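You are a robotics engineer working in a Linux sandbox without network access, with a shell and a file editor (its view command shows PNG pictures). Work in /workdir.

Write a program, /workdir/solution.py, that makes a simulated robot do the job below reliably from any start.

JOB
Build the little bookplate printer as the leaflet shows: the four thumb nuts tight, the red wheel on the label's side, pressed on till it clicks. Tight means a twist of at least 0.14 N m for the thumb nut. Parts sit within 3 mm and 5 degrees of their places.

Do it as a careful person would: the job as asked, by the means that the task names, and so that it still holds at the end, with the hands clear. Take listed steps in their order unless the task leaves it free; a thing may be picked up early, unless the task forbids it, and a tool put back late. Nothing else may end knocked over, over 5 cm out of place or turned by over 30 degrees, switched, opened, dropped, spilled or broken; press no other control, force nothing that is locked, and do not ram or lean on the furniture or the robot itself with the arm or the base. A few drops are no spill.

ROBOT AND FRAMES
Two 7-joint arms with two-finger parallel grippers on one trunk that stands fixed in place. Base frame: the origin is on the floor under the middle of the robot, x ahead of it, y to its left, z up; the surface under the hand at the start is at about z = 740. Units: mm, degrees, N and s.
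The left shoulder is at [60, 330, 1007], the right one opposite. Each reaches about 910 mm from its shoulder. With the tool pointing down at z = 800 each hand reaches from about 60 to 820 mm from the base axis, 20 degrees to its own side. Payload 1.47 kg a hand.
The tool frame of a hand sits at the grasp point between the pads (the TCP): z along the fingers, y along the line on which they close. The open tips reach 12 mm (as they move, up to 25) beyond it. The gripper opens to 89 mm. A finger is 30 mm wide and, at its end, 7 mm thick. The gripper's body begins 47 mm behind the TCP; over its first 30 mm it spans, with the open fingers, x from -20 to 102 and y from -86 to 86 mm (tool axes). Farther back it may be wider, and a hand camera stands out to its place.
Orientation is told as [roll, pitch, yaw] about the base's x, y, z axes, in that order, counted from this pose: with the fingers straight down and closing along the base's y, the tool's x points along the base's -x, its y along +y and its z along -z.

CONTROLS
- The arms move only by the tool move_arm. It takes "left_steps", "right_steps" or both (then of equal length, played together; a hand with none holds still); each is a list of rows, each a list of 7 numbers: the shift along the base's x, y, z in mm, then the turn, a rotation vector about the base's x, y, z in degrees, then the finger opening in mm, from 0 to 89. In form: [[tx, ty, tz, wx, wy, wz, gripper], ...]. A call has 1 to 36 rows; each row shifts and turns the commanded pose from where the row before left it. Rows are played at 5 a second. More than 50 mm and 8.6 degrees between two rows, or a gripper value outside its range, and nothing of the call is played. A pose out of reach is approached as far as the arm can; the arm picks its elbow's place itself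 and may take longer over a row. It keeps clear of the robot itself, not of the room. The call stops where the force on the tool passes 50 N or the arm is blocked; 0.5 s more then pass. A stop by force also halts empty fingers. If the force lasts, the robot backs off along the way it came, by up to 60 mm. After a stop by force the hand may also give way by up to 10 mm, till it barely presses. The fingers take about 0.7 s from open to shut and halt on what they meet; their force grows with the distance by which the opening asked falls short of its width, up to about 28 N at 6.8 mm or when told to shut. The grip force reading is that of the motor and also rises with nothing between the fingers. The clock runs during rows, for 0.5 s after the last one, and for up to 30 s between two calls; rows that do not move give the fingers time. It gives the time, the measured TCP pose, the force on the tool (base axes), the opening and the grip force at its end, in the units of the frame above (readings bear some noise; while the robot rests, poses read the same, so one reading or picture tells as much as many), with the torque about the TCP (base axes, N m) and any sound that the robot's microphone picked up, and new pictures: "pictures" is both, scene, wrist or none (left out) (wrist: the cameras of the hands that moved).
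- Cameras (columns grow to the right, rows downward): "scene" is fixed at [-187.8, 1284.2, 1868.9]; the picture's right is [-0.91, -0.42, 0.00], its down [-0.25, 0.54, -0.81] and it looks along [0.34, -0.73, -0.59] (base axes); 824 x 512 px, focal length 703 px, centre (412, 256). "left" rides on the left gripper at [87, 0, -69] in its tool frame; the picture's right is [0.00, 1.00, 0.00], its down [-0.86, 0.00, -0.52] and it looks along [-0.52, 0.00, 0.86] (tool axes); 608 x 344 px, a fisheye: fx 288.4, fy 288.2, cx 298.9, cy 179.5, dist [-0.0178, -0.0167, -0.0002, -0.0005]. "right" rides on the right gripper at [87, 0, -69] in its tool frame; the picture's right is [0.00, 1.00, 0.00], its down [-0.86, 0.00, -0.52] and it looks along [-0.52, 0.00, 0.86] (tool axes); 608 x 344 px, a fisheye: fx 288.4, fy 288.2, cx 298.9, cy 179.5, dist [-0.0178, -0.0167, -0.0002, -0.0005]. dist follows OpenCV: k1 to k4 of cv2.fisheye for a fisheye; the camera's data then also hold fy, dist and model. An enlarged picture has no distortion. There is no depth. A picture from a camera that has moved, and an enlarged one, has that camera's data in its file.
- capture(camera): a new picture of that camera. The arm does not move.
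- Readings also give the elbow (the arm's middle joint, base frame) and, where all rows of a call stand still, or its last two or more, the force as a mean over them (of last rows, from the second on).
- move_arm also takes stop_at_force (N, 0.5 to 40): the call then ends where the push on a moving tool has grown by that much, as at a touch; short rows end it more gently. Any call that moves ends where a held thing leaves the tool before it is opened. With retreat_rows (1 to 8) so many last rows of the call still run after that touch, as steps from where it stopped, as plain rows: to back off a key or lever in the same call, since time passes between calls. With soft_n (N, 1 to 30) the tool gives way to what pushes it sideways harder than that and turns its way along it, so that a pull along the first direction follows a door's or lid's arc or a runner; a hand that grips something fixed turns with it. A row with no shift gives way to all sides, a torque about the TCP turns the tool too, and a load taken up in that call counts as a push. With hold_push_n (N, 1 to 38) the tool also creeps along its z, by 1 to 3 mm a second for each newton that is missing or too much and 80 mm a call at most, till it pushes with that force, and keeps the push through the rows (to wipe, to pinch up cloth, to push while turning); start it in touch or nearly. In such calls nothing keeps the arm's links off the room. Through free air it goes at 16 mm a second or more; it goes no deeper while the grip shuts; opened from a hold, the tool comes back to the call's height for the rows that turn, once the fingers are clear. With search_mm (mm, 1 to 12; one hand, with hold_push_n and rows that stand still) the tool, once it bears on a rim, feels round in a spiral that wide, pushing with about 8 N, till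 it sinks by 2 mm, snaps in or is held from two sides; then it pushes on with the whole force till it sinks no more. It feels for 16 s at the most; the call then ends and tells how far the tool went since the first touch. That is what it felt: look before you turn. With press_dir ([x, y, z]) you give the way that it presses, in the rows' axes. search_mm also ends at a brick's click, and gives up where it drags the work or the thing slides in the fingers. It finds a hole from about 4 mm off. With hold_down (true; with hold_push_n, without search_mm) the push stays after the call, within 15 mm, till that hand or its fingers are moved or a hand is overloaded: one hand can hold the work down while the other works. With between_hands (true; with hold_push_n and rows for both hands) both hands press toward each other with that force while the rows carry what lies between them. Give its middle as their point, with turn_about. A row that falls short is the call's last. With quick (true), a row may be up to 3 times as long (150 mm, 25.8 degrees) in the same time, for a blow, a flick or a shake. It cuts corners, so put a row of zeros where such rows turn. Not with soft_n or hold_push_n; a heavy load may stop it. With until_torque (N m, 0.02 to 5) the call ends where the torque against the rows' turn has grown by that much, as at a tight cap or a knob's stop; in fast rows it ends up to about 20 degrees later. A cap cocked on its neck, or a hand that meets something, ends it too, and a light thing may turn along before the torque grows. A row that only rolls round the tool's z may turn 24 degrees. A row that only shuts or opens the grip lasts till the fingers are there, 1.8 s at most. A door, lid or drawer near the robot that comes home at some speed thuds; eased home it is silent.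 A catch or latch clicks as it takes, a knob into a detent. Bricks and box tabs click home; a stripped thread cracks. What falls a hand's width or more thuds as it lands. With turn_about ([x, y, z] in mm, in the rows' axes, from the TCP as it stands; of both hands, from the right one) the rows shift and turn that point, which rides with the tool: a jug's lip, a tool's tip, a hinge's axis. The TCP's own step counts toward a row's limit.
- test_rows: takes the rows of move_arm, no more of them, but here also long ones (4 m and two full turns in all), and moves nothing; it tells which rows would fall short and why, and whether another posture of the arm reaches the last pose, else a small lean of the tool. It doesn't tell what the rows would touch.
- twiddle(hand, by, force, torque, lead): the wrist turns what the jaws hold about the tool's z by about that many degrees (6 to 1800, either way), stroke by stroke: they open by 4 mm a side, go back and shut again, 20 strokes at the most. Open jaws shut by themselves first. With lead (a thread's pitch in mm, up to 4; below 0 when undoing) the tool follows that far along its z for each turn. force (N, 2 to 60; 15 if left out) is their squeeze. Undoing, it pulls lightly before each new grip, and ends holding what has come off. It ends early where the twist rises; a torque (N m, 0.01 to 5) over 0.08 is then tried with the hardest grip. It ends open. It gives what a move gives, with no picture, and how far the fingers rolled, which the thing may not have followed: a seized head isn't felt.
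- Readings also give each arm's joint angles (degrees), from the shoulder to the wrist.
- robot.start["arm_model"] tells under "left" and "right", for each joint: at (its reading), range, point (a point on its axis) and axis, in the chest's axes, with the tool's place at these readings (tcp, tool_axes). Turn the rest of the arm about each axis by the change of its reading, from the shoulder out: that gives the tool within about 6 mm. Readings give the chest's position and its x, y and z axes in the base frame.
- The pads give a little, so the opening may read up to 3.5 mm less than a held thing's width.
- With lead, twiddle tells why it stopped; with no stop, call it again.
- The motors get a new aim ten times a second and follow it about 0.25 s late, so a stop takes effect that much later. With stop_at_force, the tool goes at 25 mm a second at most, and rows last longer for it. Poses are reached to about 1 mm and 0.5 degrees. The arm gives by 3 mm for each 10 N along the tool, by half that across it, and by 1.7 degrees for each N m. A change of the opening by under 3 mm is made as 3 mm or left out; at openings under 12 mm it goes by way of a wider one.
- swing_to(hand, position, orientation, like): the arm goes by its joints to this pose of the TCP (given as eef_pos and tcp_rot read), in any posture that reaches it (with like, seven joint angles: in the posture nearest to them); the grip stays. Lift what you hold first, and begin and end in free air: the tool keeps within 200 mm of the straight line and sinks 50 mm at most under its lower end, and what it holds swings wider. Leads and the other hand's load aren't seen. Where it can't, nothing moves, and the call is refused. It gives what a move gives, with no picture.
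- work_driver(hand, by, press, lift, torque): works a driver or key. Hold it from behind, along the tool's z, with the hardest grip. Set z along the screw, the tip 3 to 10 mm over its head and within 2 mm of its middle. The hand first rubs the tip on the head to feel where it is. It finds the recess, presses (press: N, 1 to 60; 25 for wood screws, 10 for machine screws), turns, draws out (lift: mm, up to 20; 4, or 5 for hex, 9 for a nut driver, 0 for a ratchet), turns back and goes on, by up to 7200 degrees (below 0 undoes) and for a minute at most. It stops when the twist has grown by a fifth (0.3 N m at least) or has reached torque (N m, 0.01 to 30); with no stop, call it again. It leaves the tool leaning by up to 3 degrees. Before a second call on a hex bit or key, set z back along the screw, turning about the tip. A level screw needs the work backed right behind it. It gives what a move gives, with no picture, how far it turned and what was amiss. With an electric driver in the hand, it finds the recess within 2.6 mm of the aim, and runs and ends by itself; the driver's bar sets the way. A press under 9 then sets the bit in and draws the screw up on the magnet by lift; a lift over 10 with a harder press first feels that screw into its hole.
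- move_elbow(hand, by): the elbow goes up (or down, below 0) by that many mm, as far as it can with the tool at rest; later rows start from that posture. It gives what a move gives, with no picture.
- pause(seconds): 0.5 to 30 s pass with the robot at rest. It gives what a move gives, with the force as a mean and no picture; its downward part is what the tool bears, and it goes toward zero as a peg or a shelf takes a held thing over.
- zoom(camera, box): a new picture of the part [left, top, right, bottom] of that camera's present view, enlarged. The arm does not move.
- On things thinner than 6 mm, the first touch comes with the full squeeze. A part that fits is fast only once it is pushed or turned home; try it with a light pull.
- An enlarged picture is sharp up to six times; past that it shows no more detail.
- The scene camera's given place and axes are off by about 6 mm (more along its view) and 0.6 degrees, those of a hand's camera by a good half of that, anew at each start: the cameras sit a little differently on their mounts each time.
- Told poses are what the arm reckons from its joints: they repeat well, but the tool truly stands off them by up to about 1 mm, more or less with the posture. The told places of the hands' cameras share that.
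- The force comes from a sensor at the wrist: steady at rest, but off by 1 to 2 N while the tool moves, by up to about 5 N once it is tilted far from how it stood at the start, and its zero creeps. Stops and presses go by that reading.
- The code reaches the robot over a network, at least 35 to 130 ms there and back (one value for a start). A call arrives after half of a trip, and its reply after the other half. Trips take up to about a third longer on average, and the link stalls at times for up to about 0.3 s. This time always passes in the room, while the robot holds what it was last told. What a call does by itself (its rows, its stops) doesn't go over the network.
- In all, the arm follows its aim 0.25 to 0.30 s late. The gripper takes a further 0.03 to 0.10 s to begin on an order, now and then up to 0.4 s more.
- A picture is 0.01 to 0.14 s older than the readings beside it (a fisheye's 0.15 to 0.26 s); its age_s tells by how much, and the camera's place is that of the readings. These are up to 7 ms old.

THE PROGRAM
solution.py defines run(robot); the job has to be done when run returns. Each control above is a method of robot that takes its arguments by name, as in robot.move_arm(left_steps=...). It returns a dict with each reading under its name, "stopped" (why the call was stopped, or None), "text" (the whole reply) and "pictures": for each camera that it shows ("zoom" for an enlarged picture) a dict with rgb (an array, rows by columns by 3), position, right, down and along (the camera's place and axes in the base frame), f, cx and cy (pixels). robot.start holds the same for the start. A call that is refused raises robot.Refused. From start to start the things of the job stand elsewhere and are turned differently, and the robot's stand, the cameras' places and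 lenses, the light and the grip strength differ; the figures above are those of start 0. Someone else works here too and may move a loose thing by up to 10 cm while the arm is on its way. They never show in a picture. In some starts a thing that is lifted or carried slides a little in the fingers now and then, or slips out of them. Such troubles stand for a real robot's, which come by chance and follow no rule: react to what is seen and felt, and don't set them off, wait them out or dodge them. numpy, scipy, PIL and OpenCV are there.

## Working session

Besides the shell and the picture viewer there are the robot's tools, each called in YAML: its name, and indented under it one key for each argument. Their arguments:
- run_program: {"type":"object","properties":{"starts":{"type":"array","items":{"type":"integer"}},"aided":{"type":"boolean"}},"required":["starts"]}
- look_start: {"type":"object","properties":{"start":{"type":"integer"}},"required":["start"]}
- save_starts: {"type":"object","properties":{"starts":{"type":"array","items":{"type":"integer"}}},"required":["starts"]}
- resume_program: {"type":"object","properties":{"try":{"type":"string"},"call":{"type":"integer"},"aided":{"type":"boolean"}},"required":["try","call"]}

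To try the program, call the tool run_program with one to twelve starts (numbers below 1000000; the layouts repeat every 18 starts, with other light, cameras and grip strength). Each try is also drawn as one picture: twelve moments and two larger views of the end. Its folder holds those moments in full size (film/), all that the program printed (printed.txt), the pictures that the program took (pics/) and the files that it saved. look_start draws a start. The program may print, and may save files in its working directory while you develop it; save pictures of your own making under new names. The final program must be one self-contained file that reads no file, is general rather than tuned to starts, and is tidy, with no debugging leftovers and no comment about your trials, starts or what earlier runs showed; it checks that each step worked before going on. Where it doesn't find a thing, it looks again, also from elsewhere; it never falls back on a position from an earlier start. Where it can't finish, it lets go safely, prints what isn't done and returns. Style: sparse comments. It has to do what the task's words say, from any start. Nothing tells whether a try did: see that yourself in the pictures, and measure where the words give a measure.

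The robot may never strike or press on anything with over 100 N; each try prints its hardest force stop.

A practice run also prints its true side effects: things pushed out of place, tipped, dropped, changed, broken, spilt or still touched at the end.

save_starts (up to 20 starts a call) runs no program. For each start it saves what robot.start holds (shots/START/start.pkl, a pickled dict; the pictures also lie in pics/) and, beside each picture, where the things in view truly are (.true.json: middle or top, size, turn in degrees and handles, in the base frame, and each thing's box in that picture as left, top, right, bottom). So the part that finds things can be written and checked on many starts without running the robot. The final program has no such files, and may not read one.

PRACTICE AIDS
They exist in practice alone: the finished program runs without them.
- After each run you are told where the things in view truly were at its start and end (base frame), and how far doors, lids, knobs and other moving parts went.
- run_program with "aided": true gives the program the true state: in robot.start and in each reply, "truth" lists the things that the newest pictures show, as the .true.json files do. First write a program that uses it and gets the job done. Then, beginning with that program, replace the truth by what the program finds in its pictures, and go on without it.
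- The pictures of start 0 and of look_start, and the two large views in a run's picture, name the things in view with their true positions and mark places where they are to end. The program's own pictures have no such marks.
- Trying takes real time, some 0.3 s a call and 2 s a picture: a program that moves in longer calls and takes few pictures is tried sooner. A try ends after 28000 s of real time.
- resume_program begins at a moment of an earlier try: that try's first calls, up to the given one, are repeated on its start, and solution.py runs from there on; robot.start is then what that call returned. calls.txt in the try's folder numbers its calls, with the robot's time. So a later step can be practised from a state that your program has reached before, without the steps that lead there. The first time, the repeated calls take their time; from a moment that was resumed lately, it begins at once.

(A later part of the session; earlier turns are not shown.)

View /workdir/runs/026_start12/film.png

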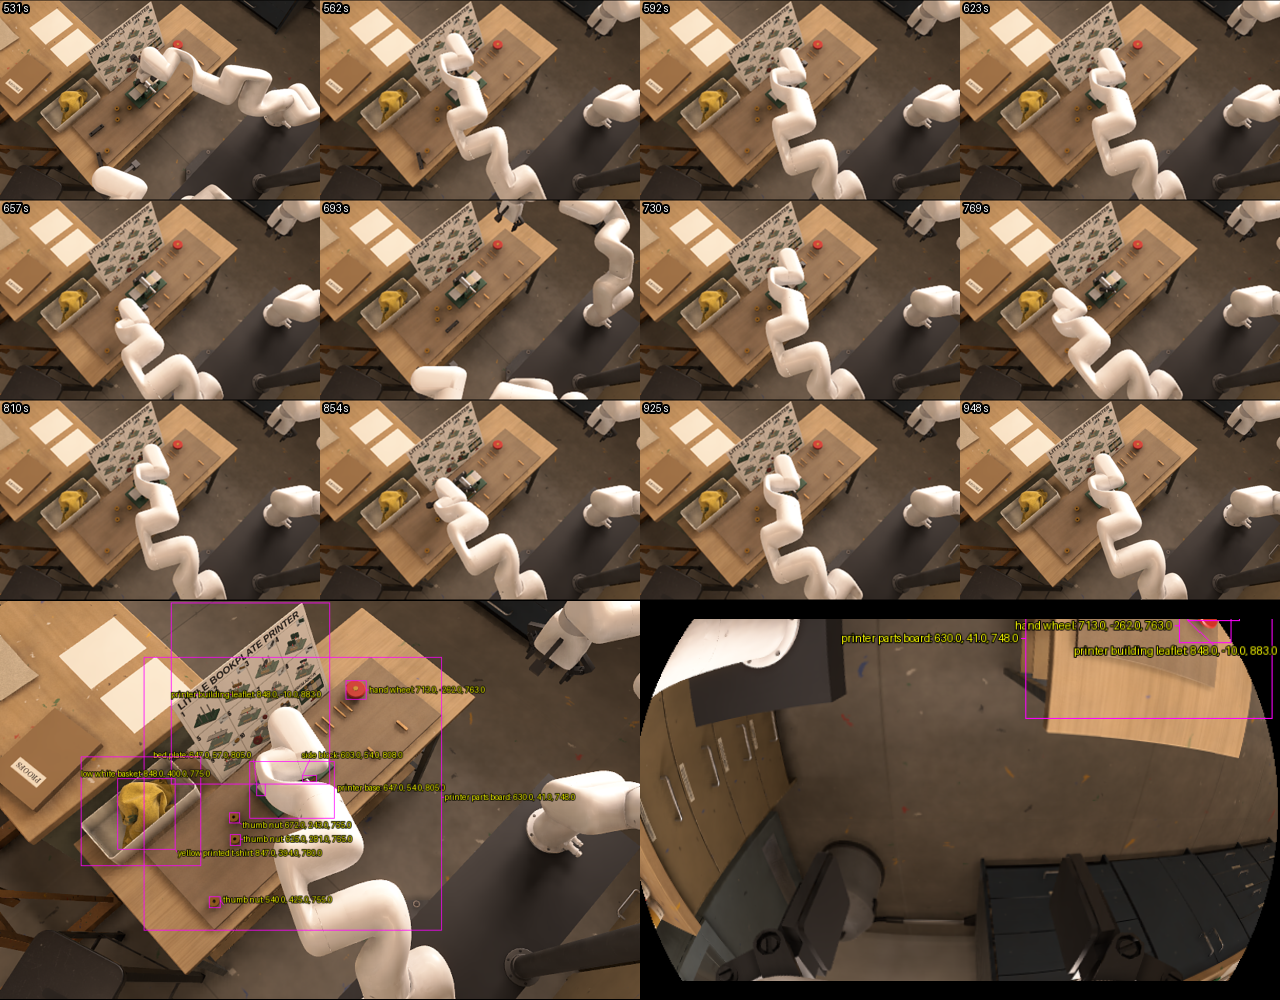

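```bash
cd /workdir && ls && cat mk.sh && wc -l src/*.py && cat src/a_head.py && cat src/g_job.py
```

```text
__pycache__
dev_common.py
dev_log.py
dev_tools.py
mk.sh
pics
runs
shots
solution.py
src
start0
tmp
#!/bin/bash
# mk.sh : final build;  mk.sh dev : build with logging;  mk.sh file... : build with logging and extra files
cd /workdir
if [ -z "$1" ]; then cat src/*.py | grep -v '#dev$' > solution.py
elif [ "$1" = dev ]; then cat src/*.py dev_log.py > solution.py
else cat src/*.py dev_log.py "$@" > solution.py; fi
python3 -m py_compile solution.py && wc -l solution.py
   60 src/a_head.py
  224 src/b_vision.py
  131 src/c_models.py
  196 src/d_arm.py
  147 src/e_plan.py
  321 src/f_find.py
  354 src/g_job.py
  370 src/h_build.py
 1803 total
"""Builds the little bookplate printer. Units: mm, degrees, N; poses are 4 x 4 matrices in the base frame."""
import collections
import contextlib
import functools
import itertools
import math

import cv2
import numpy as np
from scipy.spatial.transform import Rotation

X, Y, Z = np.eye(3)
DOWN = np.diag([-1.0, 1.0, -1.0])


def turn(axis, degrees):
    return Rotation.from_rotvec(np.radians(degrees) * np.asarray(axis, float)).as_matrix()


def rotvec(R):
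    return np.degrees(Rotation.from_matrix(R).as_rotvec())


def pose(p=(0, 0, 0), R=np.eye(3)):
    T = np.eye(4)
    T[:3, :3], T[:3, 3] = R, p
    return T


def inv(T):
    return pose(-T[:3, :3].T @ T[:3, 3], T[:3, :3].T)


def apply(T, points):
    return np.asarray(points, float) @ T[:3, :3].T + T[:3, 3]


def shifted(T, d):
    return pose(T[:3, 3] + d, T[:3, :3])


def unit(v):
    return v / (np.linalg.norm(v, axis=-1, keepdims=True) + 1e-12)


def heading(v):
    return math.degrees(math.atan2(v[1], v[0]))


def angle(a, b):
    return math.degrees(math.acos(np.clip(unit(a) @ unit(b), -1, 1)))


def wrap(degrees):
    return (degrees + 180) % 360 - 180


def hand_pose(p, yaw, pitch=0.0):
    """Fingers down, the camera behind them seen along yaw; a pitch below 0 points the fingers ahead."""
    return pose(p, turn(Z, yaw) @ turn(Y, pitch) @ DOWN)


# ---------------------------------------------------------------- looking, moving and handling

class Workshop:
    """What is known of the bench, and the ways to look at it and to move things on it."""

    def __init__(self, robot):
        self.robot, self.rng = robot, np.random.default_rng(1)
        self.arms = [Arm(robot, "left"), Arm(robot, "right")]
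        self.bench = self.base = None
        self.failures = Trouble, robot.Refused
        self.loose, self.built, self.spacers, self.doubts, self.memo = [], [], [], [], {}

    def printer(self, without=None):
        parts = [("base", np.eye(4))] + self.built if self.base is not None else []
        return [box for kind, place in parts if kind != without for box in SHAPES[kind].placed(self.base @ place)]

    def things(self, without=None):
        return self.printer(without) + [box for thing in self.loose if thing is not without for box in thing.boxes()]

    def room(self, without=None):
        """The boxes of all that a hand may meet."""
        return self.bench.solid + self.bench.behind + self.things(without)

    def load(self, arm, T=None):
        return arm.held.boxes((arm.T if T is None else T) @ arm.hold) if arm.held else []

    def travel(self, arm, goal, gap=None):
        """Goes to a pose; an arm whose posture is in the way is first brought back to its usual one."""
        if not self.fly(arm, goal, gap) or arm.twisted():
            self.park(arm)
            if not self.fly(arm, goal, gap):
                arm.missed.append(arm.wrist(goal))
                raise Trouble("the arm did not get there")

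    def fly(self, arm, goal, gap=None):
        """Moves through free air, no higher than need be; tells whether the hand arrived."""
        gap, room, best = arm.opening if gap is None else gap, self.room(), (math.inf, [])
        free = lambda T: clearances(arm.boxes(T, arm.gap if arm.held else max(gap, arm.gap)) + self.load(arm, T), room, 16)
        needed, straight = np.minimum(free(arm.T), free(goal)) - 1, [arm.T] + arm.route([goal], 35)
        for pull in (0, 60, 130):
            poses, heights, failed = [], [], 0
            for k, T in enumerate(straight):
                inward = unit((arm.shoulder - T[:3, 3]) * [1, 1, 0])
                T = shifted(T, pull * math.sin(math.pi * k / (len(straight) - 1)) * inward)
                if arm.held and k < len(straight) - 1:
                    T[2, 3] = min(T[2, 3], arm.at[2])
                while T[2, 3] < 1160 and (free(T) < needed).any():
                    T[2, 3] += 10
                poses.append(T)
                heights.append(T[2, 3])
            raised = np.where(np.array(heights) > [T[2, 3] + 1 for T in straight], heights, 0) if not arm.held else heights
            heights = np.maximum(heights, np.maximum(np.r_[raised[1:], 0], np.r_[0, raised[:-1]]))
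            heights = np.minimum(np.maximum.accumulate(heights), np.maximum.accumulate(heights[::-1])[::-1])
            for k, T in enumerate(poses):
                T[2, 3] = heights[k]
                failed += T[2, 3] >= 1160 or (k % 2 == 1 and arm.solve(T, 0.4) is None)
            cost = max(heights) - max(arm.at[2], goal[2, 3]) + 0.5 * pull + 100 * failed
            best = min(best, (cost, poses), key=lambda option: option[0])
            if cost < 30:
                break
        log("travel", arm.name, goal[:3, 3], "cost %.0f" % best[0], "top %.0f" % max(T[2, 3] for T in best[1]))  #dev
        if arm.go(*best[1], goal, gap=gap, settle=2):
            raise Trouble("the arm was stopped on its way")
        return arm.off(goal) < 5

    def park(self, arm):
        home = hand_pose((330, 480 * arm.side, 1060), 90 * arm.side)
        if arm.off(home) > 20 and not self.fly(arm, home):
            arm.shift(max(0, 1050 - arm.at[2]) * Z)
        if arm.off(home) > 20 or np.abs(arm.joints - arm.solve(home)).max() > 50:
            log("swing", arm.name, arm.joints)  #dev
            arm.swing(home)

    def use(self, arm):
        self.park(self.arms[1 - self.arms.index(arm)])

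    def gaze(self, point, yaws, slant=33, distance=250):
        """Brings a hand's camera to look down at a point along one of the yaws; gives the arm, or None."""
        arms = sorted(self.arms, key=lambda arm: np.linalg.norm(point - arm.shoulder))
        for yaw, arm in itertools.product(yaws, arms):
            T = hand_pose((0, 0, 0), yaw, 31 - slant)
            T[:3, 3] = point - T[:3, :3] @ (distance * arm.camera[:3, 2] + arm.camera[:3, 3])
            if 25 < arm.wound(T) < 335 and clearance(arm.boxes(T, 89), self.room()) > 15 and arm.solve(T) is not None:
                self.use(arm)
                self.travel(arm, T, 89)
                return arm
        return None

    def tiles(self, extra=False):
        """Pictures all along the mat, and on request some more all round the printer."""
        views = []
        for arm in sorted(self.arms, key=lambda arm: -arm.side * (arm.at[1] - 480 * arm.side), reverse=True):
            self.use(arm)
            for k, y in enumerate((-120, 0, 120, 240, 360)):
                point, T = apply(self.bench.mat, (0, y * arm.side, 0)), hand_pose((0, 0, 0), 90 * arm.side, 12)
                T[:3, 3] = point + (50 if (k + extra) % 2 else -50, 0, 340) - T[:3, :3] @ arm.camera[:3, 3]
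                while arm.solve(T) is None and T[0, 3] > 250:
                    T[0, 3] -= 15
                self.travel(arm, T, 89)
                views.append(arm.view([point + (a, b * arm.side, 0) for a in (-190, 190) for b in (-40, 200)]))
        for yaw in (-15, 40, -50, 110, -110) if extra and self.base is not None else ():
            arm = self.gaze(apply(self.base, (0, 0, 40)), (yaw, yaw + 20, yaw - 20), 45, 300)
            if arm:
                views.append(arm.view(corners(self.printer(), 60)))
        return views

    def places(self, kind):
        """The places for a kind of part that are still empty."""
        taken = [place for what, place in self.built if what == kind]
        return [P for P in STEPS.get(kind, []) if all(np.linalg.norm((P - B)[:3, 3]) > 1 for B in taken)]

    def unseen(self, kind):
        return len(self.places(kind)) - sum(thing.kind == kind for thing in self.loose)

    def survey(self, views=None, needed=None):
        """Finds the base and all parts that are not built in; looks again if one that is needed is not clearly seen."""
        views, earlier = views or self.tiles(), self.loose
        for again in (False, True):
            search = Search(views, self.bench, self.doubts, self.rng)
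            self.find_base(search)
            if self.base is not None:
                self.find_parts(search, earlier + [Thing(needed, self.base @ P) for P in self.places(needed)], needed)
                kinds = [needed] if needed else STEPS
                if again or not any(map(self.unseen, kinds)) and all(t.share > SURE for t in self.loose if t.kind in kinds):
                    return
            if not again:
                views = views + self.tiles(extra=True)
        raise Trouble("the base was not found")

    def find_parts(self, search, expected, needed):
        def note(*finds):
            thing = max(filter(None, finds), key=lambda thing: thing.share, default=None)
            if thing:
                self.loose.append(thing)
                search.add(thing.kind, thing.T)

        self.loose = []
        for kind, place in self.built:
            search.add(kind, self.base @ place)
        for thing in expected:
            note(self.unseen(thing.kind) and search.confirm(thing))
        for kind in sorted(COLOURS, key=lambda kind: kind == needed):
            for _ in range(self.unseen(kind)):
                found = search.find(kind)
                note(found, not (found and found.share > SURE) and search.find(kind, on_top=True))

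    def find_base(self, search):
        if self.base is not None:
            pairs, blockers = [(view, SHAPES["base"]) for view in search.views], self.printer()[len(SHAPES["base"].boxes):]
            T = fit(pairs, self.base, (8, 8, 3, 0.02, 0.02, 5), blockers=blockers)
            if support(pairs, T, blockers) > 0.48:
                T[2, 3] = self.bench.top
                self.base = T if np.abs(T - self.base)[:3, 3].max() > 4 else self.base
                return search.add("base", self.base)
        found = search.find("base")
        if found:
            same = self.base is None or found.T[:3, 1] @ self.base[:3, 1] > 0
            self.base = found.T @ pose(R=turn(Z, 0 if same else 180))
        if self.base is not None:
            search.add("base", self.base)

    def look_at_base(self, arm, spread=4):
        shape = SHAPES["base"]
        view, blockers = arm.view(corners(shape.placed(self.base), 6)), self.things()[len(shape.boxes):] + self.load(arm)
        T, share = track(view, shape, self.base, (spread, spread, 0, 0, 0, spread / 2.5), (10, 10, 0.3, 0.1, 0.1, 5), blockers)
        log("base", T[:3, 3], rotvec(T[:3, :3]), "%.2f" % share)  #dev
        if share < 0.5:
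            raise Trouble("the base is not where it was")
        self.place_base(T)
        return view

    def place_base(self, T):
        self.base = pose([*T[:2, 3], self.bench.top], turn(Z, heading(T[:3, 0])))

    def look_at(self, arm, thing):
        extent = corners(thing.boxes(), 14)
        view = arm.view(np.vstack([extent, corners([(pose(thing.T[:3, 3]), np.array([45, 45, 0]))])]))
        blockers, tops = self.things(thing), self.bench.tops(thing.kind, thing.T, self.base)
        spread = (4, 4, 0.5, 1, 1, 4) if thing.flat else (4, 4, 2, 4, 4, 4)
        T = track(view, thing.shape, thing.T, spread, (8, 8, 2, 4, 4, 8), blockers)[0]
        T, share, flat = settle([view], thing.kind, T, tops, blockers, (16, 12, 8, 5, 3, 2))
        log("look", thing.kind, T[:3, 3], (T - thing.T)[:3, 3], rotvec(T[:3, :3] @ thing.T[:3, :3].T), "%.2f" % share, flat)  #dev
        if share < 0.5:
            raise Trouble(f"the {thing.kind} is not where it was")
        thing.lay(T, flat)

    def look_in_hand(self, arm):
        thing, T0 = arm.held, arm.T @ arm.hold
        view = arm.view(corners(thing.boxes(T0), 12))
        T, share = track(view, thing.shape, T0, (3, 0, 3, 0, 5, 0), (3, 0.3, 1.5, 0.7, 4, 0.7), axes=arm.T[:3, :3])
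        hold = inv(arm.T) @ T
        log("in hand", thing.kind, (hold - arm.hold)[:3, 3], rotvec(hold[:3, :3] @ arm.hold[:3, :3].T), "%.2f" % share)  #dev
        if share < 0.45:
            raise Trouble(f"the {thing.kind} lies oddly in the fingers")
        arm.hold = hold

    def fits(self, arm, T, width, room, way):
        """The cost and the opening for working at a pose, or None; way(T) gives the other poses that the hand takes."""
        if T[2, 2] > -0.3 or not 24 < arm.wound(T) < 336:
            return None
        key = arm.name, np.rint(T * [20, 20, 20, 2]).astype(int).tobytes(), width, way
        if key not in self.memo:
            self.memo[key], poses = None, way(T)
            for spare in (14, 8, 5):
                gap = min(89.0, width + spare)
                clear = clearance(arm.boxes(T, gap), room, 8)
                for P in poses + [back(T, 20)]:
                    clear = min(clear, clearance(arm.boxes(P, gap), room, 8)) if clear > 0.8 else clear
                if clear > 0.8:
                    q = arm.solve(T)
                    if q is not None and all(arm.solve(P, 0.7) is not None for P in (poses[0], poses[-1])):
                        strain = abs(q[6]) / 100 + max(0, abs(q[6]) - 130) / 6 + max(0, 70 - q[3]) / 8 + np.clip(11 - q[5] / 2, 0, 12)
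                        self.memo[key] = 6 / clear + 0.3 * (14 - spare) + 0.1 * angle(T[:3, 2], -Z) + strain, gap
                    break
        return self.memo[key]

    def taking(self, arm, thing, grasp, room):
        return self.fits(arm, thing.T @ grasp.G, grasp.width, room, clear_of_rods if self.on_printer(thing.T) else upward)

    def plan(self, thing, goals, way, room):
        """The cheapest way to take a thing to one of the goals, or None."""
        best = None
        for grasp, arm in itertools.product(GRASPS[thing.kind], self.arms) if thing.flat or thing.kind != "nut" else ():
            bound = best.cost - grasp.cost if best else math.inf
            usable = [goal for goal in goals if goal[2, :3] @ grasp.G[:3, 2] < -0.5] if bound > 1.5 else []
            taking = usable and self.taking(arm, thing, grasp, room)
            for goal in usable if taking and taking[0] < bound else ():
                putting = self.fits(arm, goal @ grasp.G, grasp.width, room, way)
                if putting and (not best or grasp.cost + taking[0] + putting[0] < best.cost):
                    best = Plan(grasp.cost + taking[0] + putting[0], thing, arm, grasp, goal, taking[1], putting[1])
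        return best

    def on_printer(self, T):
        return (np.abs(apply(inv(self.base), T[:3, 3]))[:2] < [125, 85]).all()

    def reach(self, arm, T, gap):
        """Brings the open fingers from close by to a grasp."""
        arm.go(back(T, 24), gap=gap, settle=1)
        if arm.go(T, pace=5, stop_at_force=8) and arm.off(T) > 2.5:
            raise Trouble("the fingers met something")

    def seize(self, plan):
        """Shuts the fingers on the thing. False if a close look shows that the plan does not suit it."""
        _, thing, arm, grasp, _, gap, _ = plan
        self.use(arm)
        self.travel(arm, back(thing.T @ grasp.G, 70), gap)
        before, flat, self.memo = thing.T[:3, :3], thing.flat, {}
        try:
            self.look_at(arm, thing)
            taking = self.taking(arm, thing, grasp, self.room(thing))
            if not taking or np.abs(rotvec(thing.T[:3, :3] @ before.T)).max() > 10 or (flat and not thing.flat):
                return False
            self.reach(arm, thing.T @ grasp.G, taking[1])
            arm.grip(max(0, grasp.width - 9))
            if abs(arm.gap - grasp.width + 1) > 4:
                arm.grip(taking[1])
                raise Trouble(f"the fingers missed the {thing.kind}")
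        except Trouble:
            self.doubts.append((thing.kind, thing.T[:3, 3]))
            raise
        arm.hold = inv(grasp.G)
        arm.hold[[0, 2], 3] = (inv(arm.T) @ thing.T)[[0, 2], 3]
        arm.held, arm.width = thing, grasp.width
        self.loose.remove(thing)
        return True

    def withdraw(self, arm):
        """Lifts what the hand holds clear of its place."""
        room, T, out = self.room(), arm.T @ arm.hold, -arm.T[:3, 2]
        rise = self.bench.top + ROD_TOP + 12 - corners(self.load(arm))[:, 2].min() if self.on_printer(T) else 28
        moves = [max(rise, 15) * Z, 45 * out, 45 * unit(out * [1, 1, 0]) + 3 * Z]
        before = np.minimum(clearances(self.load(arm), room), 0)
        rubs = [min((clearances(arm.held.boxes(shifted(T, k * d)), room) - before).min() for k in (0.15, 0.3, 0.5, 0.75, 1)) for d in moves]
        move = moves[0] if rubs[0] > -1 or (arm.held.kind in BARS and T[2, 2] ** 2 > 0.9) else moves[int(np.argmax(rubs))]
        if arm.shift(move, pace=15, stop_at_force=22):
            raise Trouble(f"the {arm.held.kind} is stuck")

    def let_go(self, arm, gap, distance=45):
        arm.held = None
        arm.grip(gap)
        arm.shift(-distance * arm.T[:3, 2], pace=20, settle=2)

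    def spots(self, thing, keep_free=()):
        """Some roomy places on the mat near a thing."""
        others = self.things(thing) + self.bench.behind + self.spacers + list(keep_free)
        grid = apply(self.bench.mat, list(itertools.product(range(-90, 91, 20), range(-380, 381, 20), [0])))
        space = clearances(others, [(pose(p + 20 * Z), np.array([1, 1, 20.0])) for p in grid], 90)
        stretch = np.min([np.linalg.norm((grid - arm.shoulder)[:, :2], axis=1) for arm in self.arms], 0)
        merit = space - 0.06 * np.linalg.norm(grid - thing.T[:3, 3], axis=1) - 0.15 * np.abs(stretch - 470)
        spots = []
        for p in grid[np.argsort(-merit)]:
            if len(spots) < 5 and all(np.linalg.norm(p - q) > 70 for q in spots):
                spots.append(p)
        return spots

    def move_aside(self, thing, tilts, keep_free=(), then=None):
        """Lays a thing down at a roomy place, where then(thing, room) gives a plan. False if there is no way."""
        room, spots, self.memo = self.room(thing), self.spots(thing, keep_free), {}
        others, plans, onward = room[len(self.bench.solid):] + self.spacers + list(keep_free), [], {}

        def price(T):
            laid = Thing(thing.kind, T)
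            key = np.rint(10 * laid.T).astype(int).tobytes()
            if key not in onward:
                plan = clearance(laid.boxes(), others) > 10 and (then(laid, room) if then else Plan(0, *[None] * 6))
                onward[key] = 0.5 * plan.cost if plan else None
            return onward[key]

        for (grasp, released, resting), arm in itertools.product(carrying_grasps(thing, room, tilts), self.arms):
            taking, known = self.taking(arm, thing, grasp, room), len(plans)
            for spot in spots if taking else ():
                for P in (pose(spot, turn(Z, yaw)) for yaw in range(0, 360, 30)):
                    putting = price(P @ resting) is not None and self.fits(arm, P @ released @ grasp.G, grasp.width, room, upward)
                    if putting:
                        cost = grasp.cost + taking[0] + putting[0] + price(P @ resting)
                        plans.append((Plan(cost, thing, arm, grasp, P @ released, taking[1], putting[1]), P @ resting))
                if len(plans) > known:
                    break
            if plans and (len({plan.grasp for plan, _ in plans}) > 15 or grasp.cost + 8 > min(plan.cost for plan, _ in plans)):
                break
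        if not plans:
            return False
        plan, resting = min(plans, key=lambda option: option[0].cost)
        log("aside", thing.kind, thing.T[:3, 3], thing.T[2, :3], "->", plan.goal[:3, 3], plan.goal[2, :3], resting[2, :3], "%.1f %.1f" % (plan.cost, plan.grasp.cost), plan.arm.name, plan.grasp.width, "pitch %.0f %.0f" % tuple(angle((T @ plan.grasp.G)[:3, 2], -Z) for T in (thing.T, plan.goal)))  #dev
        if self.seize(plan):
            self.withdraw(plan.arm)
            self.lay_down(plan.arm, plan.goal, plan.last_gap)
            self.loose.append(Thing(thing.kind, resting))
        return True

    def lay_down(self, arm, goal, gap):
        self.travel(arm, shifted(goal, 25 * Z) @ inv(arm.hold))
        self.look_in_hand(arm)
        arm.go(shifted(goal, 10 * Z) @ inv(arm.hold), settle=1)
        arm.shift(-13 * Z, pace=2, stop_at_force=3)
        self.let_go(arm, gap)

    def make_safe(self, arm):
        """Puts down whatever is between the fingers, and takes the hand away."""
        with contextlib.suppress(*self.failures):
            if arm.held:
                if self.on_printer(arm.T):
                    self.withdraw(arm)
                tool = pose(self.spots(Thing(arm.held.kind, arm.T))[0], arm.T[:3, :3])
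                tool[2, 3] += self.bench.top + 25 - corners(self.load(arm, tool) + arm.boxes(tool))[:, 2].min()
                self.travel(arm, tool)
                arm.shift(-45 * Z, pace=4, stop_at_force=4)
        high = self.bench.top + ROD_TOP + 45
        with contextlib.suppress(*self.failures):
            if arm.held or arm.at[2] < high:
                self.let_go(arm, min(89.0, arm.gap + 9) if arm.held else max(arm.opening, arm.gap), 30)
                arm.shift(max(0, high - arm.at[2]) * Z, pace=20)
```

```bash
cd /workdir && cat src/h_build.py
```

```text
# ---------------------------------------------------------------- the leaflet's steps

STEPS = {"bearing": [pose((0, y, 25)) for y in (43, -43)],
         "short roller": [pose((0, 0, 35.7), turn(Z, -90))],
         "block": [pose((0, y, 59)) for y in (43, -43)],
         "plate": [pose((0, 0, 56))],
         "felt": [pose((0, 0, 62.5))],
         "long roller": [pose((0, 0, 81.5), turn(Z, -90))],
         "cap": [pose((0, y, 90)) for y in (43, -43)],
         "nut": [pose((x, y, 106.5)) for x, y in (RODS[0], RODS[3], RODS[1], RODS[2])],
         "wheel": [pose((0, -83, 81.5), turn(X, 90))]}
# How far above its place a part is let go, because the hand has no room further down.
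LET_GO = {"bearing": 17.0, "cap": 11.0, "plate": 4.0, "felt": 4.0}
TIGHT, PITCH = 0.25, 1.5
# How far from its shoulder a hand can stand upright over a rod, and how far the base may be drawn.
REACH, DRAW = 697.0, 45.0


def turns(kind):
    """The turns of a part that leave it as it was."""
    if kind in ROUND:
        return [turn(Z, a) for a in range(0, 360, 15)]
    if kind.endswith("roller"):
        return [turn(Z, b) @ turn(X, a) for b in ((0, 180) if kind == "short roller" else (0,)) for a in range(-40, 41, 10)]
    return [turn(Z, b) @ turn(X, a) for a in ((0, 180) if kind in EITHER_WAY else (0,)) for b in (0, 180)]


def in_place(kind, D):
    """Whether a part that is off its place by D sits there; a nut or the wheel only has to be started."""
    if kind in ROUND:
        return np.linalg.norm(D[:2, 3]) < 4 and -5 < D[2, 3] < 13 and angle(D[:3, 2], Z) < 12
    square = max(abs(D[0, 0]) if kind == "short roller" else D[0, 0], 0) if kind.endswith("roller") else max(
        np.trace(D[:3, :3] @ R) for R in turns(kind)) / 2 - 0.5
    return np.linalg.norm(D[:3, 3] * [0.3 if kind in SLABS else 1, 1, 1]) < 3.5 and square > math.cos(math.radians(4))


def stroke(T):
    """The poses that the hand takes while it screws a nut down."""
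    return [shifted(T, 30 * Z)] + [pose(T[:3, 3], turn(Z, -a) @ T[:3, :3]) for a in range(20, 141, 20)]


class Job(Workshop):
    def begin(self):
        views = []
        for arm in self.arms:
            arm.go(hand_pose((400, 250 * arm.side, 1090), 0), gap=89, settle=1)
            arm.calibrate()
            views.append(arm.view([(x, 250 * arm.side + y, TABLE) for x in (270, 780) for y in (-300, 300)]))
        self.bench = Bench(find_mat(views)[0], views)
        for _ in range(3):
            tiles, rough = views + self.tiles(), self.bench.mat
            mat, share = find_mat(tiles)
            self.bench = Bench(mat, tiles)
            if share > 0.4 and np.abs(mat - rough).max() < 60:
                break
        else:
            raise Trouble("the mat was not found")
        self.survey(tiles)
        for thing in self.loose:
            if thing.kind in SPACERS and thing.T[2, 3] > self.bench.top + RESTS[thing.kind][0][1] + 1:
                self.spacers += thing.boxes(shifted(thing.T, -8 * Z))

    def find_label(self):
        """Turns the base's frame so that the label faces its -y."""
        near = self.base @ pose(R=turn(Z, 0 if self.base[0, 1] > 0 else 180))
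        for offsets in ((0, 20, -20, 40, -40), (35, 50), (-35, -50)):
            arm = self.gaze(apply(near, (0, -45, 7)), [heading(near[:3, 1]) + a for a in offsets], 45, 290)
            if arm:
                self.base = near
                view, redness = self.look_at_base(arm), []
                for xs in (np.arange(-40, 41, 2), np.r_[-96:-54:2, 56:98:2]):
                    points = apply(self.base, [(x, -58, z) for x in xs for z in (5.5, 7, 8.5)])
                    points = points[~hidden(points, view.eye, self.things()[1:] + view.blockers, 1) & view.inside(view.project(points))]
                    colours = view.sample(view.smooth, view.project(points)) if len(points) > 20 else np.full((1, 3), np.nan)
                    redness.append(np.median(np.log(colours[:, 0] / colours[:, 1])))
                log("label", redness)  #dev
                if np.isfinite(redness).all():
                    self.base = self.base @ pose(R=turn(Z, 0 if redness[0] - redness[1] > 0.17 else 180))
                    return
        raise Trouble("the label's side could not be told")

    def lack(self, base):
        """By how much the worst rod is out of reach, or the room at the wheel's side is too tight."""
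        stretch = max(min(np.linalg.norm((apply(base, (x, y, 0)) - arm.shoulder)[:2]) for arm in self.arms) for x, y in RODS)
        room = clearance([(base @ pose((0, -110, 80)), np.array([30, 20, 5]))], self.bench.behind, 60)
        return max(stretch - REACH, 22 - room)

    def choose_stand(self):
        """Where the base has to stand for the hands to work on it, or None if it may stay."""
        if self.lack(self.base) < 0:
            return None
        square = heading(self.bench.mat[:3, 1]) + (0 if self.base[:3, 0] @ self.bench.mat[:3, 1] > 0 else 180)
        shifts = [np.array([a, b, 0]) for a in range(-60, 1, 3) for b in range(-60, 61, 6) if math.hypot(a, b) <= DRAW]
        cost = lambda T: (max(self.lack(T), -22) + 0.1 * np.abs(T - self.base)[:2, 3].sum()
                          - 5 * clearance(SHAPES["base"].placed(T)[:1], self.spacers, 21))
        return min((pose(self.base[:3, 3] + d, turn(Z, square)) for d in shifts), key=cost)

    def draw_to(self, stand):
        """Walks the empty base to a stand by its two supports."""
        swept = [(T, half + 10) for T, half in SHAPES["base"].placed(stand)[:1]]
        for _ in range(6):
            blocking = [thing for thing in self.loose if thing.kind not in SPACERS and clearance(thing.boxes(), swept) < 0]
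            if blocking:
                self.move_aside(blocking[0], (0, 90, 180), swept)
        for _ in range(7):
            wanted = apply(inv(self.base) @ stand, [(-68, 0, 0), (68, 0, 0)])[:, :2] - [(-68, 0), (68, 0)]
            log("draw", wanted.ravel())  #dev
            if np.abs(wanted).max() < 3.5:
                break
            pulls = np.linalg.solve([[1, 0.4], [0.4, 1]], wanted[:, 1])
            end = int(np.abs(pulls).argmax())
            self.pull_support(end, wanted[end, 0], float(np.clip(pulls[end], -30, 30)))

    def take_hold(self, place, grasps, room, way):
        """Grips something at a place on the base; gives the arm and the opening to let go with."""
        self.memo = {}
        options = [(grasp.cost + taking[0], arm, grasp, taking[1]) for grasp in grasps for arm in self.arms
                   for taking in [self.fits(arm, self.base @ place @ grasp.G, grasp.width, room, way)] if taking]
        if not options:
            raise Trouble("no hand can take hold there")
        _, arm, grasp, gap = min(options, key=lambda option: option[0])
        self.use(arm)
        self.travel(arm, back(self.base @ place @ grasp.G, 70), gap)
        self.look_at_base(arm)
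        self.reach(arm, self.base @ place @ grasp.G, gap)
        arm.grip(grasp.width - 12)
        return arm, gap

    def pull_support(self, end, along, across):
        sign = 2 * end - 1
        pivot = pose((-160 * sign, 0, 0))
        swung = pivot @ pose(R=turn(Z, sign * math.degrees(across / 228))) @ inv(pivot)
        arm, gap = self.take_hold(np.eye(4), SUPPORTS[end], self.room(), upward)
        hold = inv(arm.T) @ self.base
        for move, distance in ((swung, across), (pose(along * X), along)):
            if abs(distance) > 2:
                goal = self.base @ move @ inv(hold)
                stopped = arm.go(goal, pace=4, stop_at_force=38)
                lag = (goal[:3, 3] - arm.at) * [1, 1, 0]
                if not stopped and np.linalg.norm(lag) < 15:
                    arm.shift(lag, pace=4, stop_at_force=25)
                    arm.shift(-lag)
                self.place_base(arm.T @ hold)
        self.let_go(arm, gap, 80)
        self.look_at_base(arm, 6)

    def fetch(self, kind, place):
        """Gets a part into a hand in a grasp that suits its place, moving or turning it on the mat first if need be."""
        lift, way = LET_GO.get(kind, 0.0) * Z, self.way(kind)
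        for _ in range(8):
            goals = [shifted(self.base @ place @ pose(R=R), lift) for R in turns(kind)]
            onward, plans = lambda thing, room: self.plan(thing, goals, way, room), []
            parts = [thing for thing in self.loose if thing.kind == kind]
            parts = [thing for thing in parts if self.on_printer(thing.T)] or parts
            for thing in parts:
                self.memo = {}
                plans += filter(None, [onward(thing, self.room(thing))])
            plan = min(plans, key=lambda plan: plan.cost, default=None)
            log("plan", kind, plan and ("%.1f" % plan.cost, plan.thing.T[:3, 3], plan.arm.name, plan.grasp.G[:3, 3], plan.grasp.G[:3, 2], plan[5:], round(split_yaw((plan.goal @ plan.grasp.G)[:3, :3])[0])))  #dev
            if plan and self.seize(plan):
                self.withdraw(plan.arm)
                return plan.arm, inv(self.base) @ shifted(plan.goal, -lift), plan.last_gap
            if not plan and not self.rearrange(parts, onward):
                break
        raise Trouble(f"no {kind} could be taken up")

    def rearrange(self, parts, onward):
        """One move that brings one of the parts nearer to being put in. False if there is none."""
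        moves = [(thing, (0, 90) if thing.kind == "wheel" else (0,), onward) for thing in parts]
        moves += [(thing, (90,), None) for thing in parts if thing.T[2, 2] < -0.5]
        moves += [(thing, (0, 90, 180), None) for thing in parts if np.linalg.norm(self.spots(thing)[0] - thing.T[:3, 3]) > 45]
        moves += [(other, (0, 90, 180), None) for thing in parts for other in self.loose
                  if other is not thing and clearance(thing.boxes(), other.boxes()) < 25]
        return any(self.move_aside(thing, tilts, then=then) for thing, tilts, then in moves)

    def way(self, kind):
        if kind == "wheel":
            return lambda T: [back(T, 50)] + [shifted(T, d * self.base[:3, 1]) for d in (3, -13, -26)]
        return stroke if kind == "nut" else clear_of_rods

    def install(self, kind, place):
        arm, place, gap = self.fetch(kind, place)
        out = place[:3, 2] if kind == "wheel" else Z
        hover = 26 if kind == "wheel" else ROD_TOP + 12 - corners(SHAPES[kind].placed(place))[:, 2].min()
        tool = lambda distance: self.base @ shifted(place, distance * out) @ inv(arm.hold)
        self.travel(arm, tool(hover))
        for _ in range(3):
            self.look_at_base(arm)
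            self.look_in_hand(arm)
            if clearance(arm.boxes(tool(LET_GO.get(kind, 0) + 2)), self.room()) < -2 or arm.solve(tool(0), 0.5) is None:
                raise Trouble(f"the {kind} has slid too far in the fingers")
            arm.go(tool(hover - 5), settle=1)
            if {"nut": self.screw, "wheel": self.press_on, "plate": self.lay_on, "felt": self.lay_on}.get(kind, self.lower)(arm, tool):
                break
            arm.shift(np.linalg.norm(tool(hover)[:3, 3] - arm.at) * self.base[:3, :3] @ out, pace=10, stop_at_force=22, settle=2)
        else:
            raise Trouble(f"the {kind} does not go in")
        self.let_go(arm, gap, max(40, self.bench.top + ROD_TOP + 55 - arm.at[2]))
        if kind not in ROUND + SLABS:
            self.sight(arm, kind, place)

    def resume(self, thing, place):
        """Drives home a nut that is on its rod, or the wheel that is on its stub."""
        self.memo = {}
        plan = self.plan(thing, [thing.T], self.way(thing.kind), self.room(thing))
        if not plan or not self.seize(plan):
            raise Trouble(f"the {thing.kind} cannot be taken where it is")
        arm, left = plan.arm, (inv(self.base @ place) @ thing.T)[2, 3]
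        T = arm.T
        tool = lambda distance: shifted(T, (distance - left) * (self.base @ place)[:3, 2])
        done = self.screw(arm, tool) if thing.kind == "nut" else self.press_on(arm, tool) or left < 1.5
        if not done:
            raise Trouble(f"the {thing.kind} does not go home")
        self.let_go(arm, plan.last_gap)

    def lower(self, arm, tool):
        """Lowers a part to where it is let go; a bar that bears on the rods feels its way onto them."""
        kind = arm.held.kind
        goal = tool(LET_GO.get(kind, -1.0))
        left = lambda: arm.at[2] - goal[2, 3]
        arm.go(goal, pace=5, stop_at_force=7)
        for _ in range(2):
            log("lower", kind, "%.1f" % left())  #dev
            if kind in BARS and left() > 3.5:
                arm.press(5, search_mm=3)
                log("searched", kind, "%.1f" % left(), (arm.T - goal)[:3, 3])  #dev
                arm.shift(-left() * Z, pace=5, stop_at_force=7)
        return left() < 3.5

    def lay_on(self, arm, tool):
        """Brings the plate or the felt just over its place; a push on its far end would bend the wrist aside."""
        height = LET_GO[arm.held.kind]
        if arm.go(tool(height + 9), pace=5, stop_at_force=5, settle=1):
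            return False
        self.look_at_base(arm)
        self.look_in_hand(arm)
        if arm.go(tool(height), pace=1.5, stop_at_force=2):
            arm.shift(1.5 * Z)
        left = arm.at[2] - tool(height)[2, 3]
        log("lay on", arm.held.kind, (arm.T - tool(height))[:3, 3])  #dev
        arm.go(tool(height + left))
        return left < 6

    def screw(self, arm, tool):
        arm.go(tool(-1), pace=4, stop_at_force=4)
        log("nut touch", (arm.T - tool(0))[:3, 3])  #dev
        if arm.at[2] - tool(0)[2, 3] > 11.5:
            arm.press(4, search_mm=2)
        if arm.at[2] - tool(0)[2, 3] > 11.5:
            return False
        arm.held = None
        self.tighten(arm, tool(0)[2, 3])
        return True

    def tighten(self, arm, level):
        """Turns a nut till it is tight; the hand is kept level with it by the count of turns."""
        left = arm.at[2] - level
        for _ in range(7):
            reply = arm.read(self.robot.twiddle(hand=arm.name, by=1080, force=15, torque=TIGHT, lead=PITCH))
            arm.opening, left = arm.gap, max(left - abs(reply["fingers rolled"]) * PITCH / 360, 0)
            log("twiddled", "%.1f %.1f" % (arm.at[2] - level, left))  #dev
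            if reply["stopped"]:
                break
            arm.shift((level + left - arm.at[2]) * Z)
        if "twist" not in (reply["stopped"] or "") or left > 2.5:
            raise Trouble("a nut did not come tight")

    def press_on(self, arm, tool):
        inward = self.base[:3, 1]
        left = lambda: (tool(0)[:3, 3] - arm.at) @ inward
        arm.go(tool(0), pace=4, stop_at_force=6)
        log("wheel touch", left(), (arm.T - tool(0))[:3, 3])  #dev
        if left() > 8:
            arm.press(8, inward, search_mm=3)
        for force in (14, 19, 22, 25):
            if left() > 8:
                return False
            arm.press(force, inward, 6)
            log("wheel push", force, left(), (arm.T - tool(0))[:3, 3])  #dev
            if "snap" in arm.reply["text"] or "click" in arm.reply["text"]:
                arm.shift(-3 * inward)
                return True
        return False

    def sight(self, arm, kind, place):
        """The place on the base that a picture shows a part at; it has to be about the given one."""
        self.look_at_base(arm)
        expected, shape = self.base @ place, SHAPES[kind]
        view = arm.view(corners(shape.placed(expected), 15))
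        T, share = track(view, shape, expected, (3, 3, 0, 0, 0, 1.5), (5, 5, 0.1, 0.05, 0.05, 4), self.printer(kind))
        log("check", kind, (inv(self.base) @ T - place)[:3, 3], rotvec(T[:3, :3] @ expected[:3, :3].T), "%.2f" % share)  #dev
        if share < 0.45 or not in_place(kind, inv(expected) @ T):
            raise Trouble(f"the {kind} is not in its place")
        return inv(self.base) @ T

    def centre(self, kind, leeway):
        """Draws the plate or the felt to the middle of the base if it lies off it."""
        place = STEPS[kind][0]
        for attempt in range(5):
            yaws = [heading(self.base[:3, 0]) + a + b for b in (0, 20, -20, 45, -45) for a in (90, -90)]
            arm = self.gaze(apply(self.base, (0, 0, PLATE_TOP)), yaws, 28, 260)
            if not arm:
                raise Trouble(f"the {kind} cannot be seen")
            now = self.sight(arm, kind, place)
            if np.linalg.norm((now - place)[:2, 3]) < leeway + 0.25 * attempt and abs(heading(now[:3, 0])) < 2.5:
                return
            arm, gap = self.take_hold(now, ENDS[kind], self.room(kind), clear_of_rods)
            goal = shifted(self.base @ place @ inv(self.base @ now) @ arm.T, 0.5 * Z)
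            for _ in range(2):
                arm.go(goal, pace=1, stop_at_force=10)
                log("drawn", kind, (arm.T - goal)[:3, 3], arm.gap)  #dev
            self.let_go(arm, gap, 90)
        raise Trouble(f"the {kind} does not stay in the middle")

    def build(self):
        self.begin()
        self.insist(self.find_label, "base")
        stand = self.choose_stand()
        if stand is not None:
            self.insist(lambda: self.draw_to(stand), "base")
        for kind in STEPS:
            while self.places(kind):
                log("=====", kind)  #dev
                self.built.append((kind, self.insist(lambda: self.step(kind), kind)))
                save_state(self, kind.replace(" ", "_") + str([k for k, _ in self.built].count(kind)))  #dev
        for kind in SLABS:
            self.insist(lambda: self.centre(kind, 2.0), kind, 3)

    def step(self, kind):
        """Puts in one more part of a kind and gives its place."""
        free = self.places(kind)
        for thing, place in itertools.product(self.loose, free):
            if thing.kind == kind and in_place(kind, inv(self.base @ place) @ thing.T):
                log("found in place", kind, (inv(self.base @ place) @ thing.T)[:3, 3])  #dev
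                self.resume(thing, place) if kind in ROUND else self.loose.remove(thing)
                break
        else:
            place = free[0]
            self.install(kind, place)
        if kind in SLABS:
            self.centre(kind, 1.2)
        return place

    def insist(self, action, kind, tries=8):
        """Does an action; after trouble the hands are freed and the bench is looked over again."""
        for attempt in range(tries):
            try:
                if attempt:
                    self.survey(needed=kind)
                return action()
            except self.failures as trouble:
                print("Trouble:", trouble)
                log("TROUBLE", trouble)  #dev
                for arm in self.arms:
                    self.make_safe(arm)
        raise Trouble(f"gave up on the {kind}")


def run(robot):
    job = Job(robot)
    try:
        job.build()
        print("The printer is built.")
    except job.failures as trouble:
        print("Stopped:", trouble, "- not done:", ", ".join(kind for kind in STEPS if job.places(kind)))
    for arm in job.arms if job.bench else ():
        with contextlib.suppress(*job.failures):
            job.park(arm)
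```

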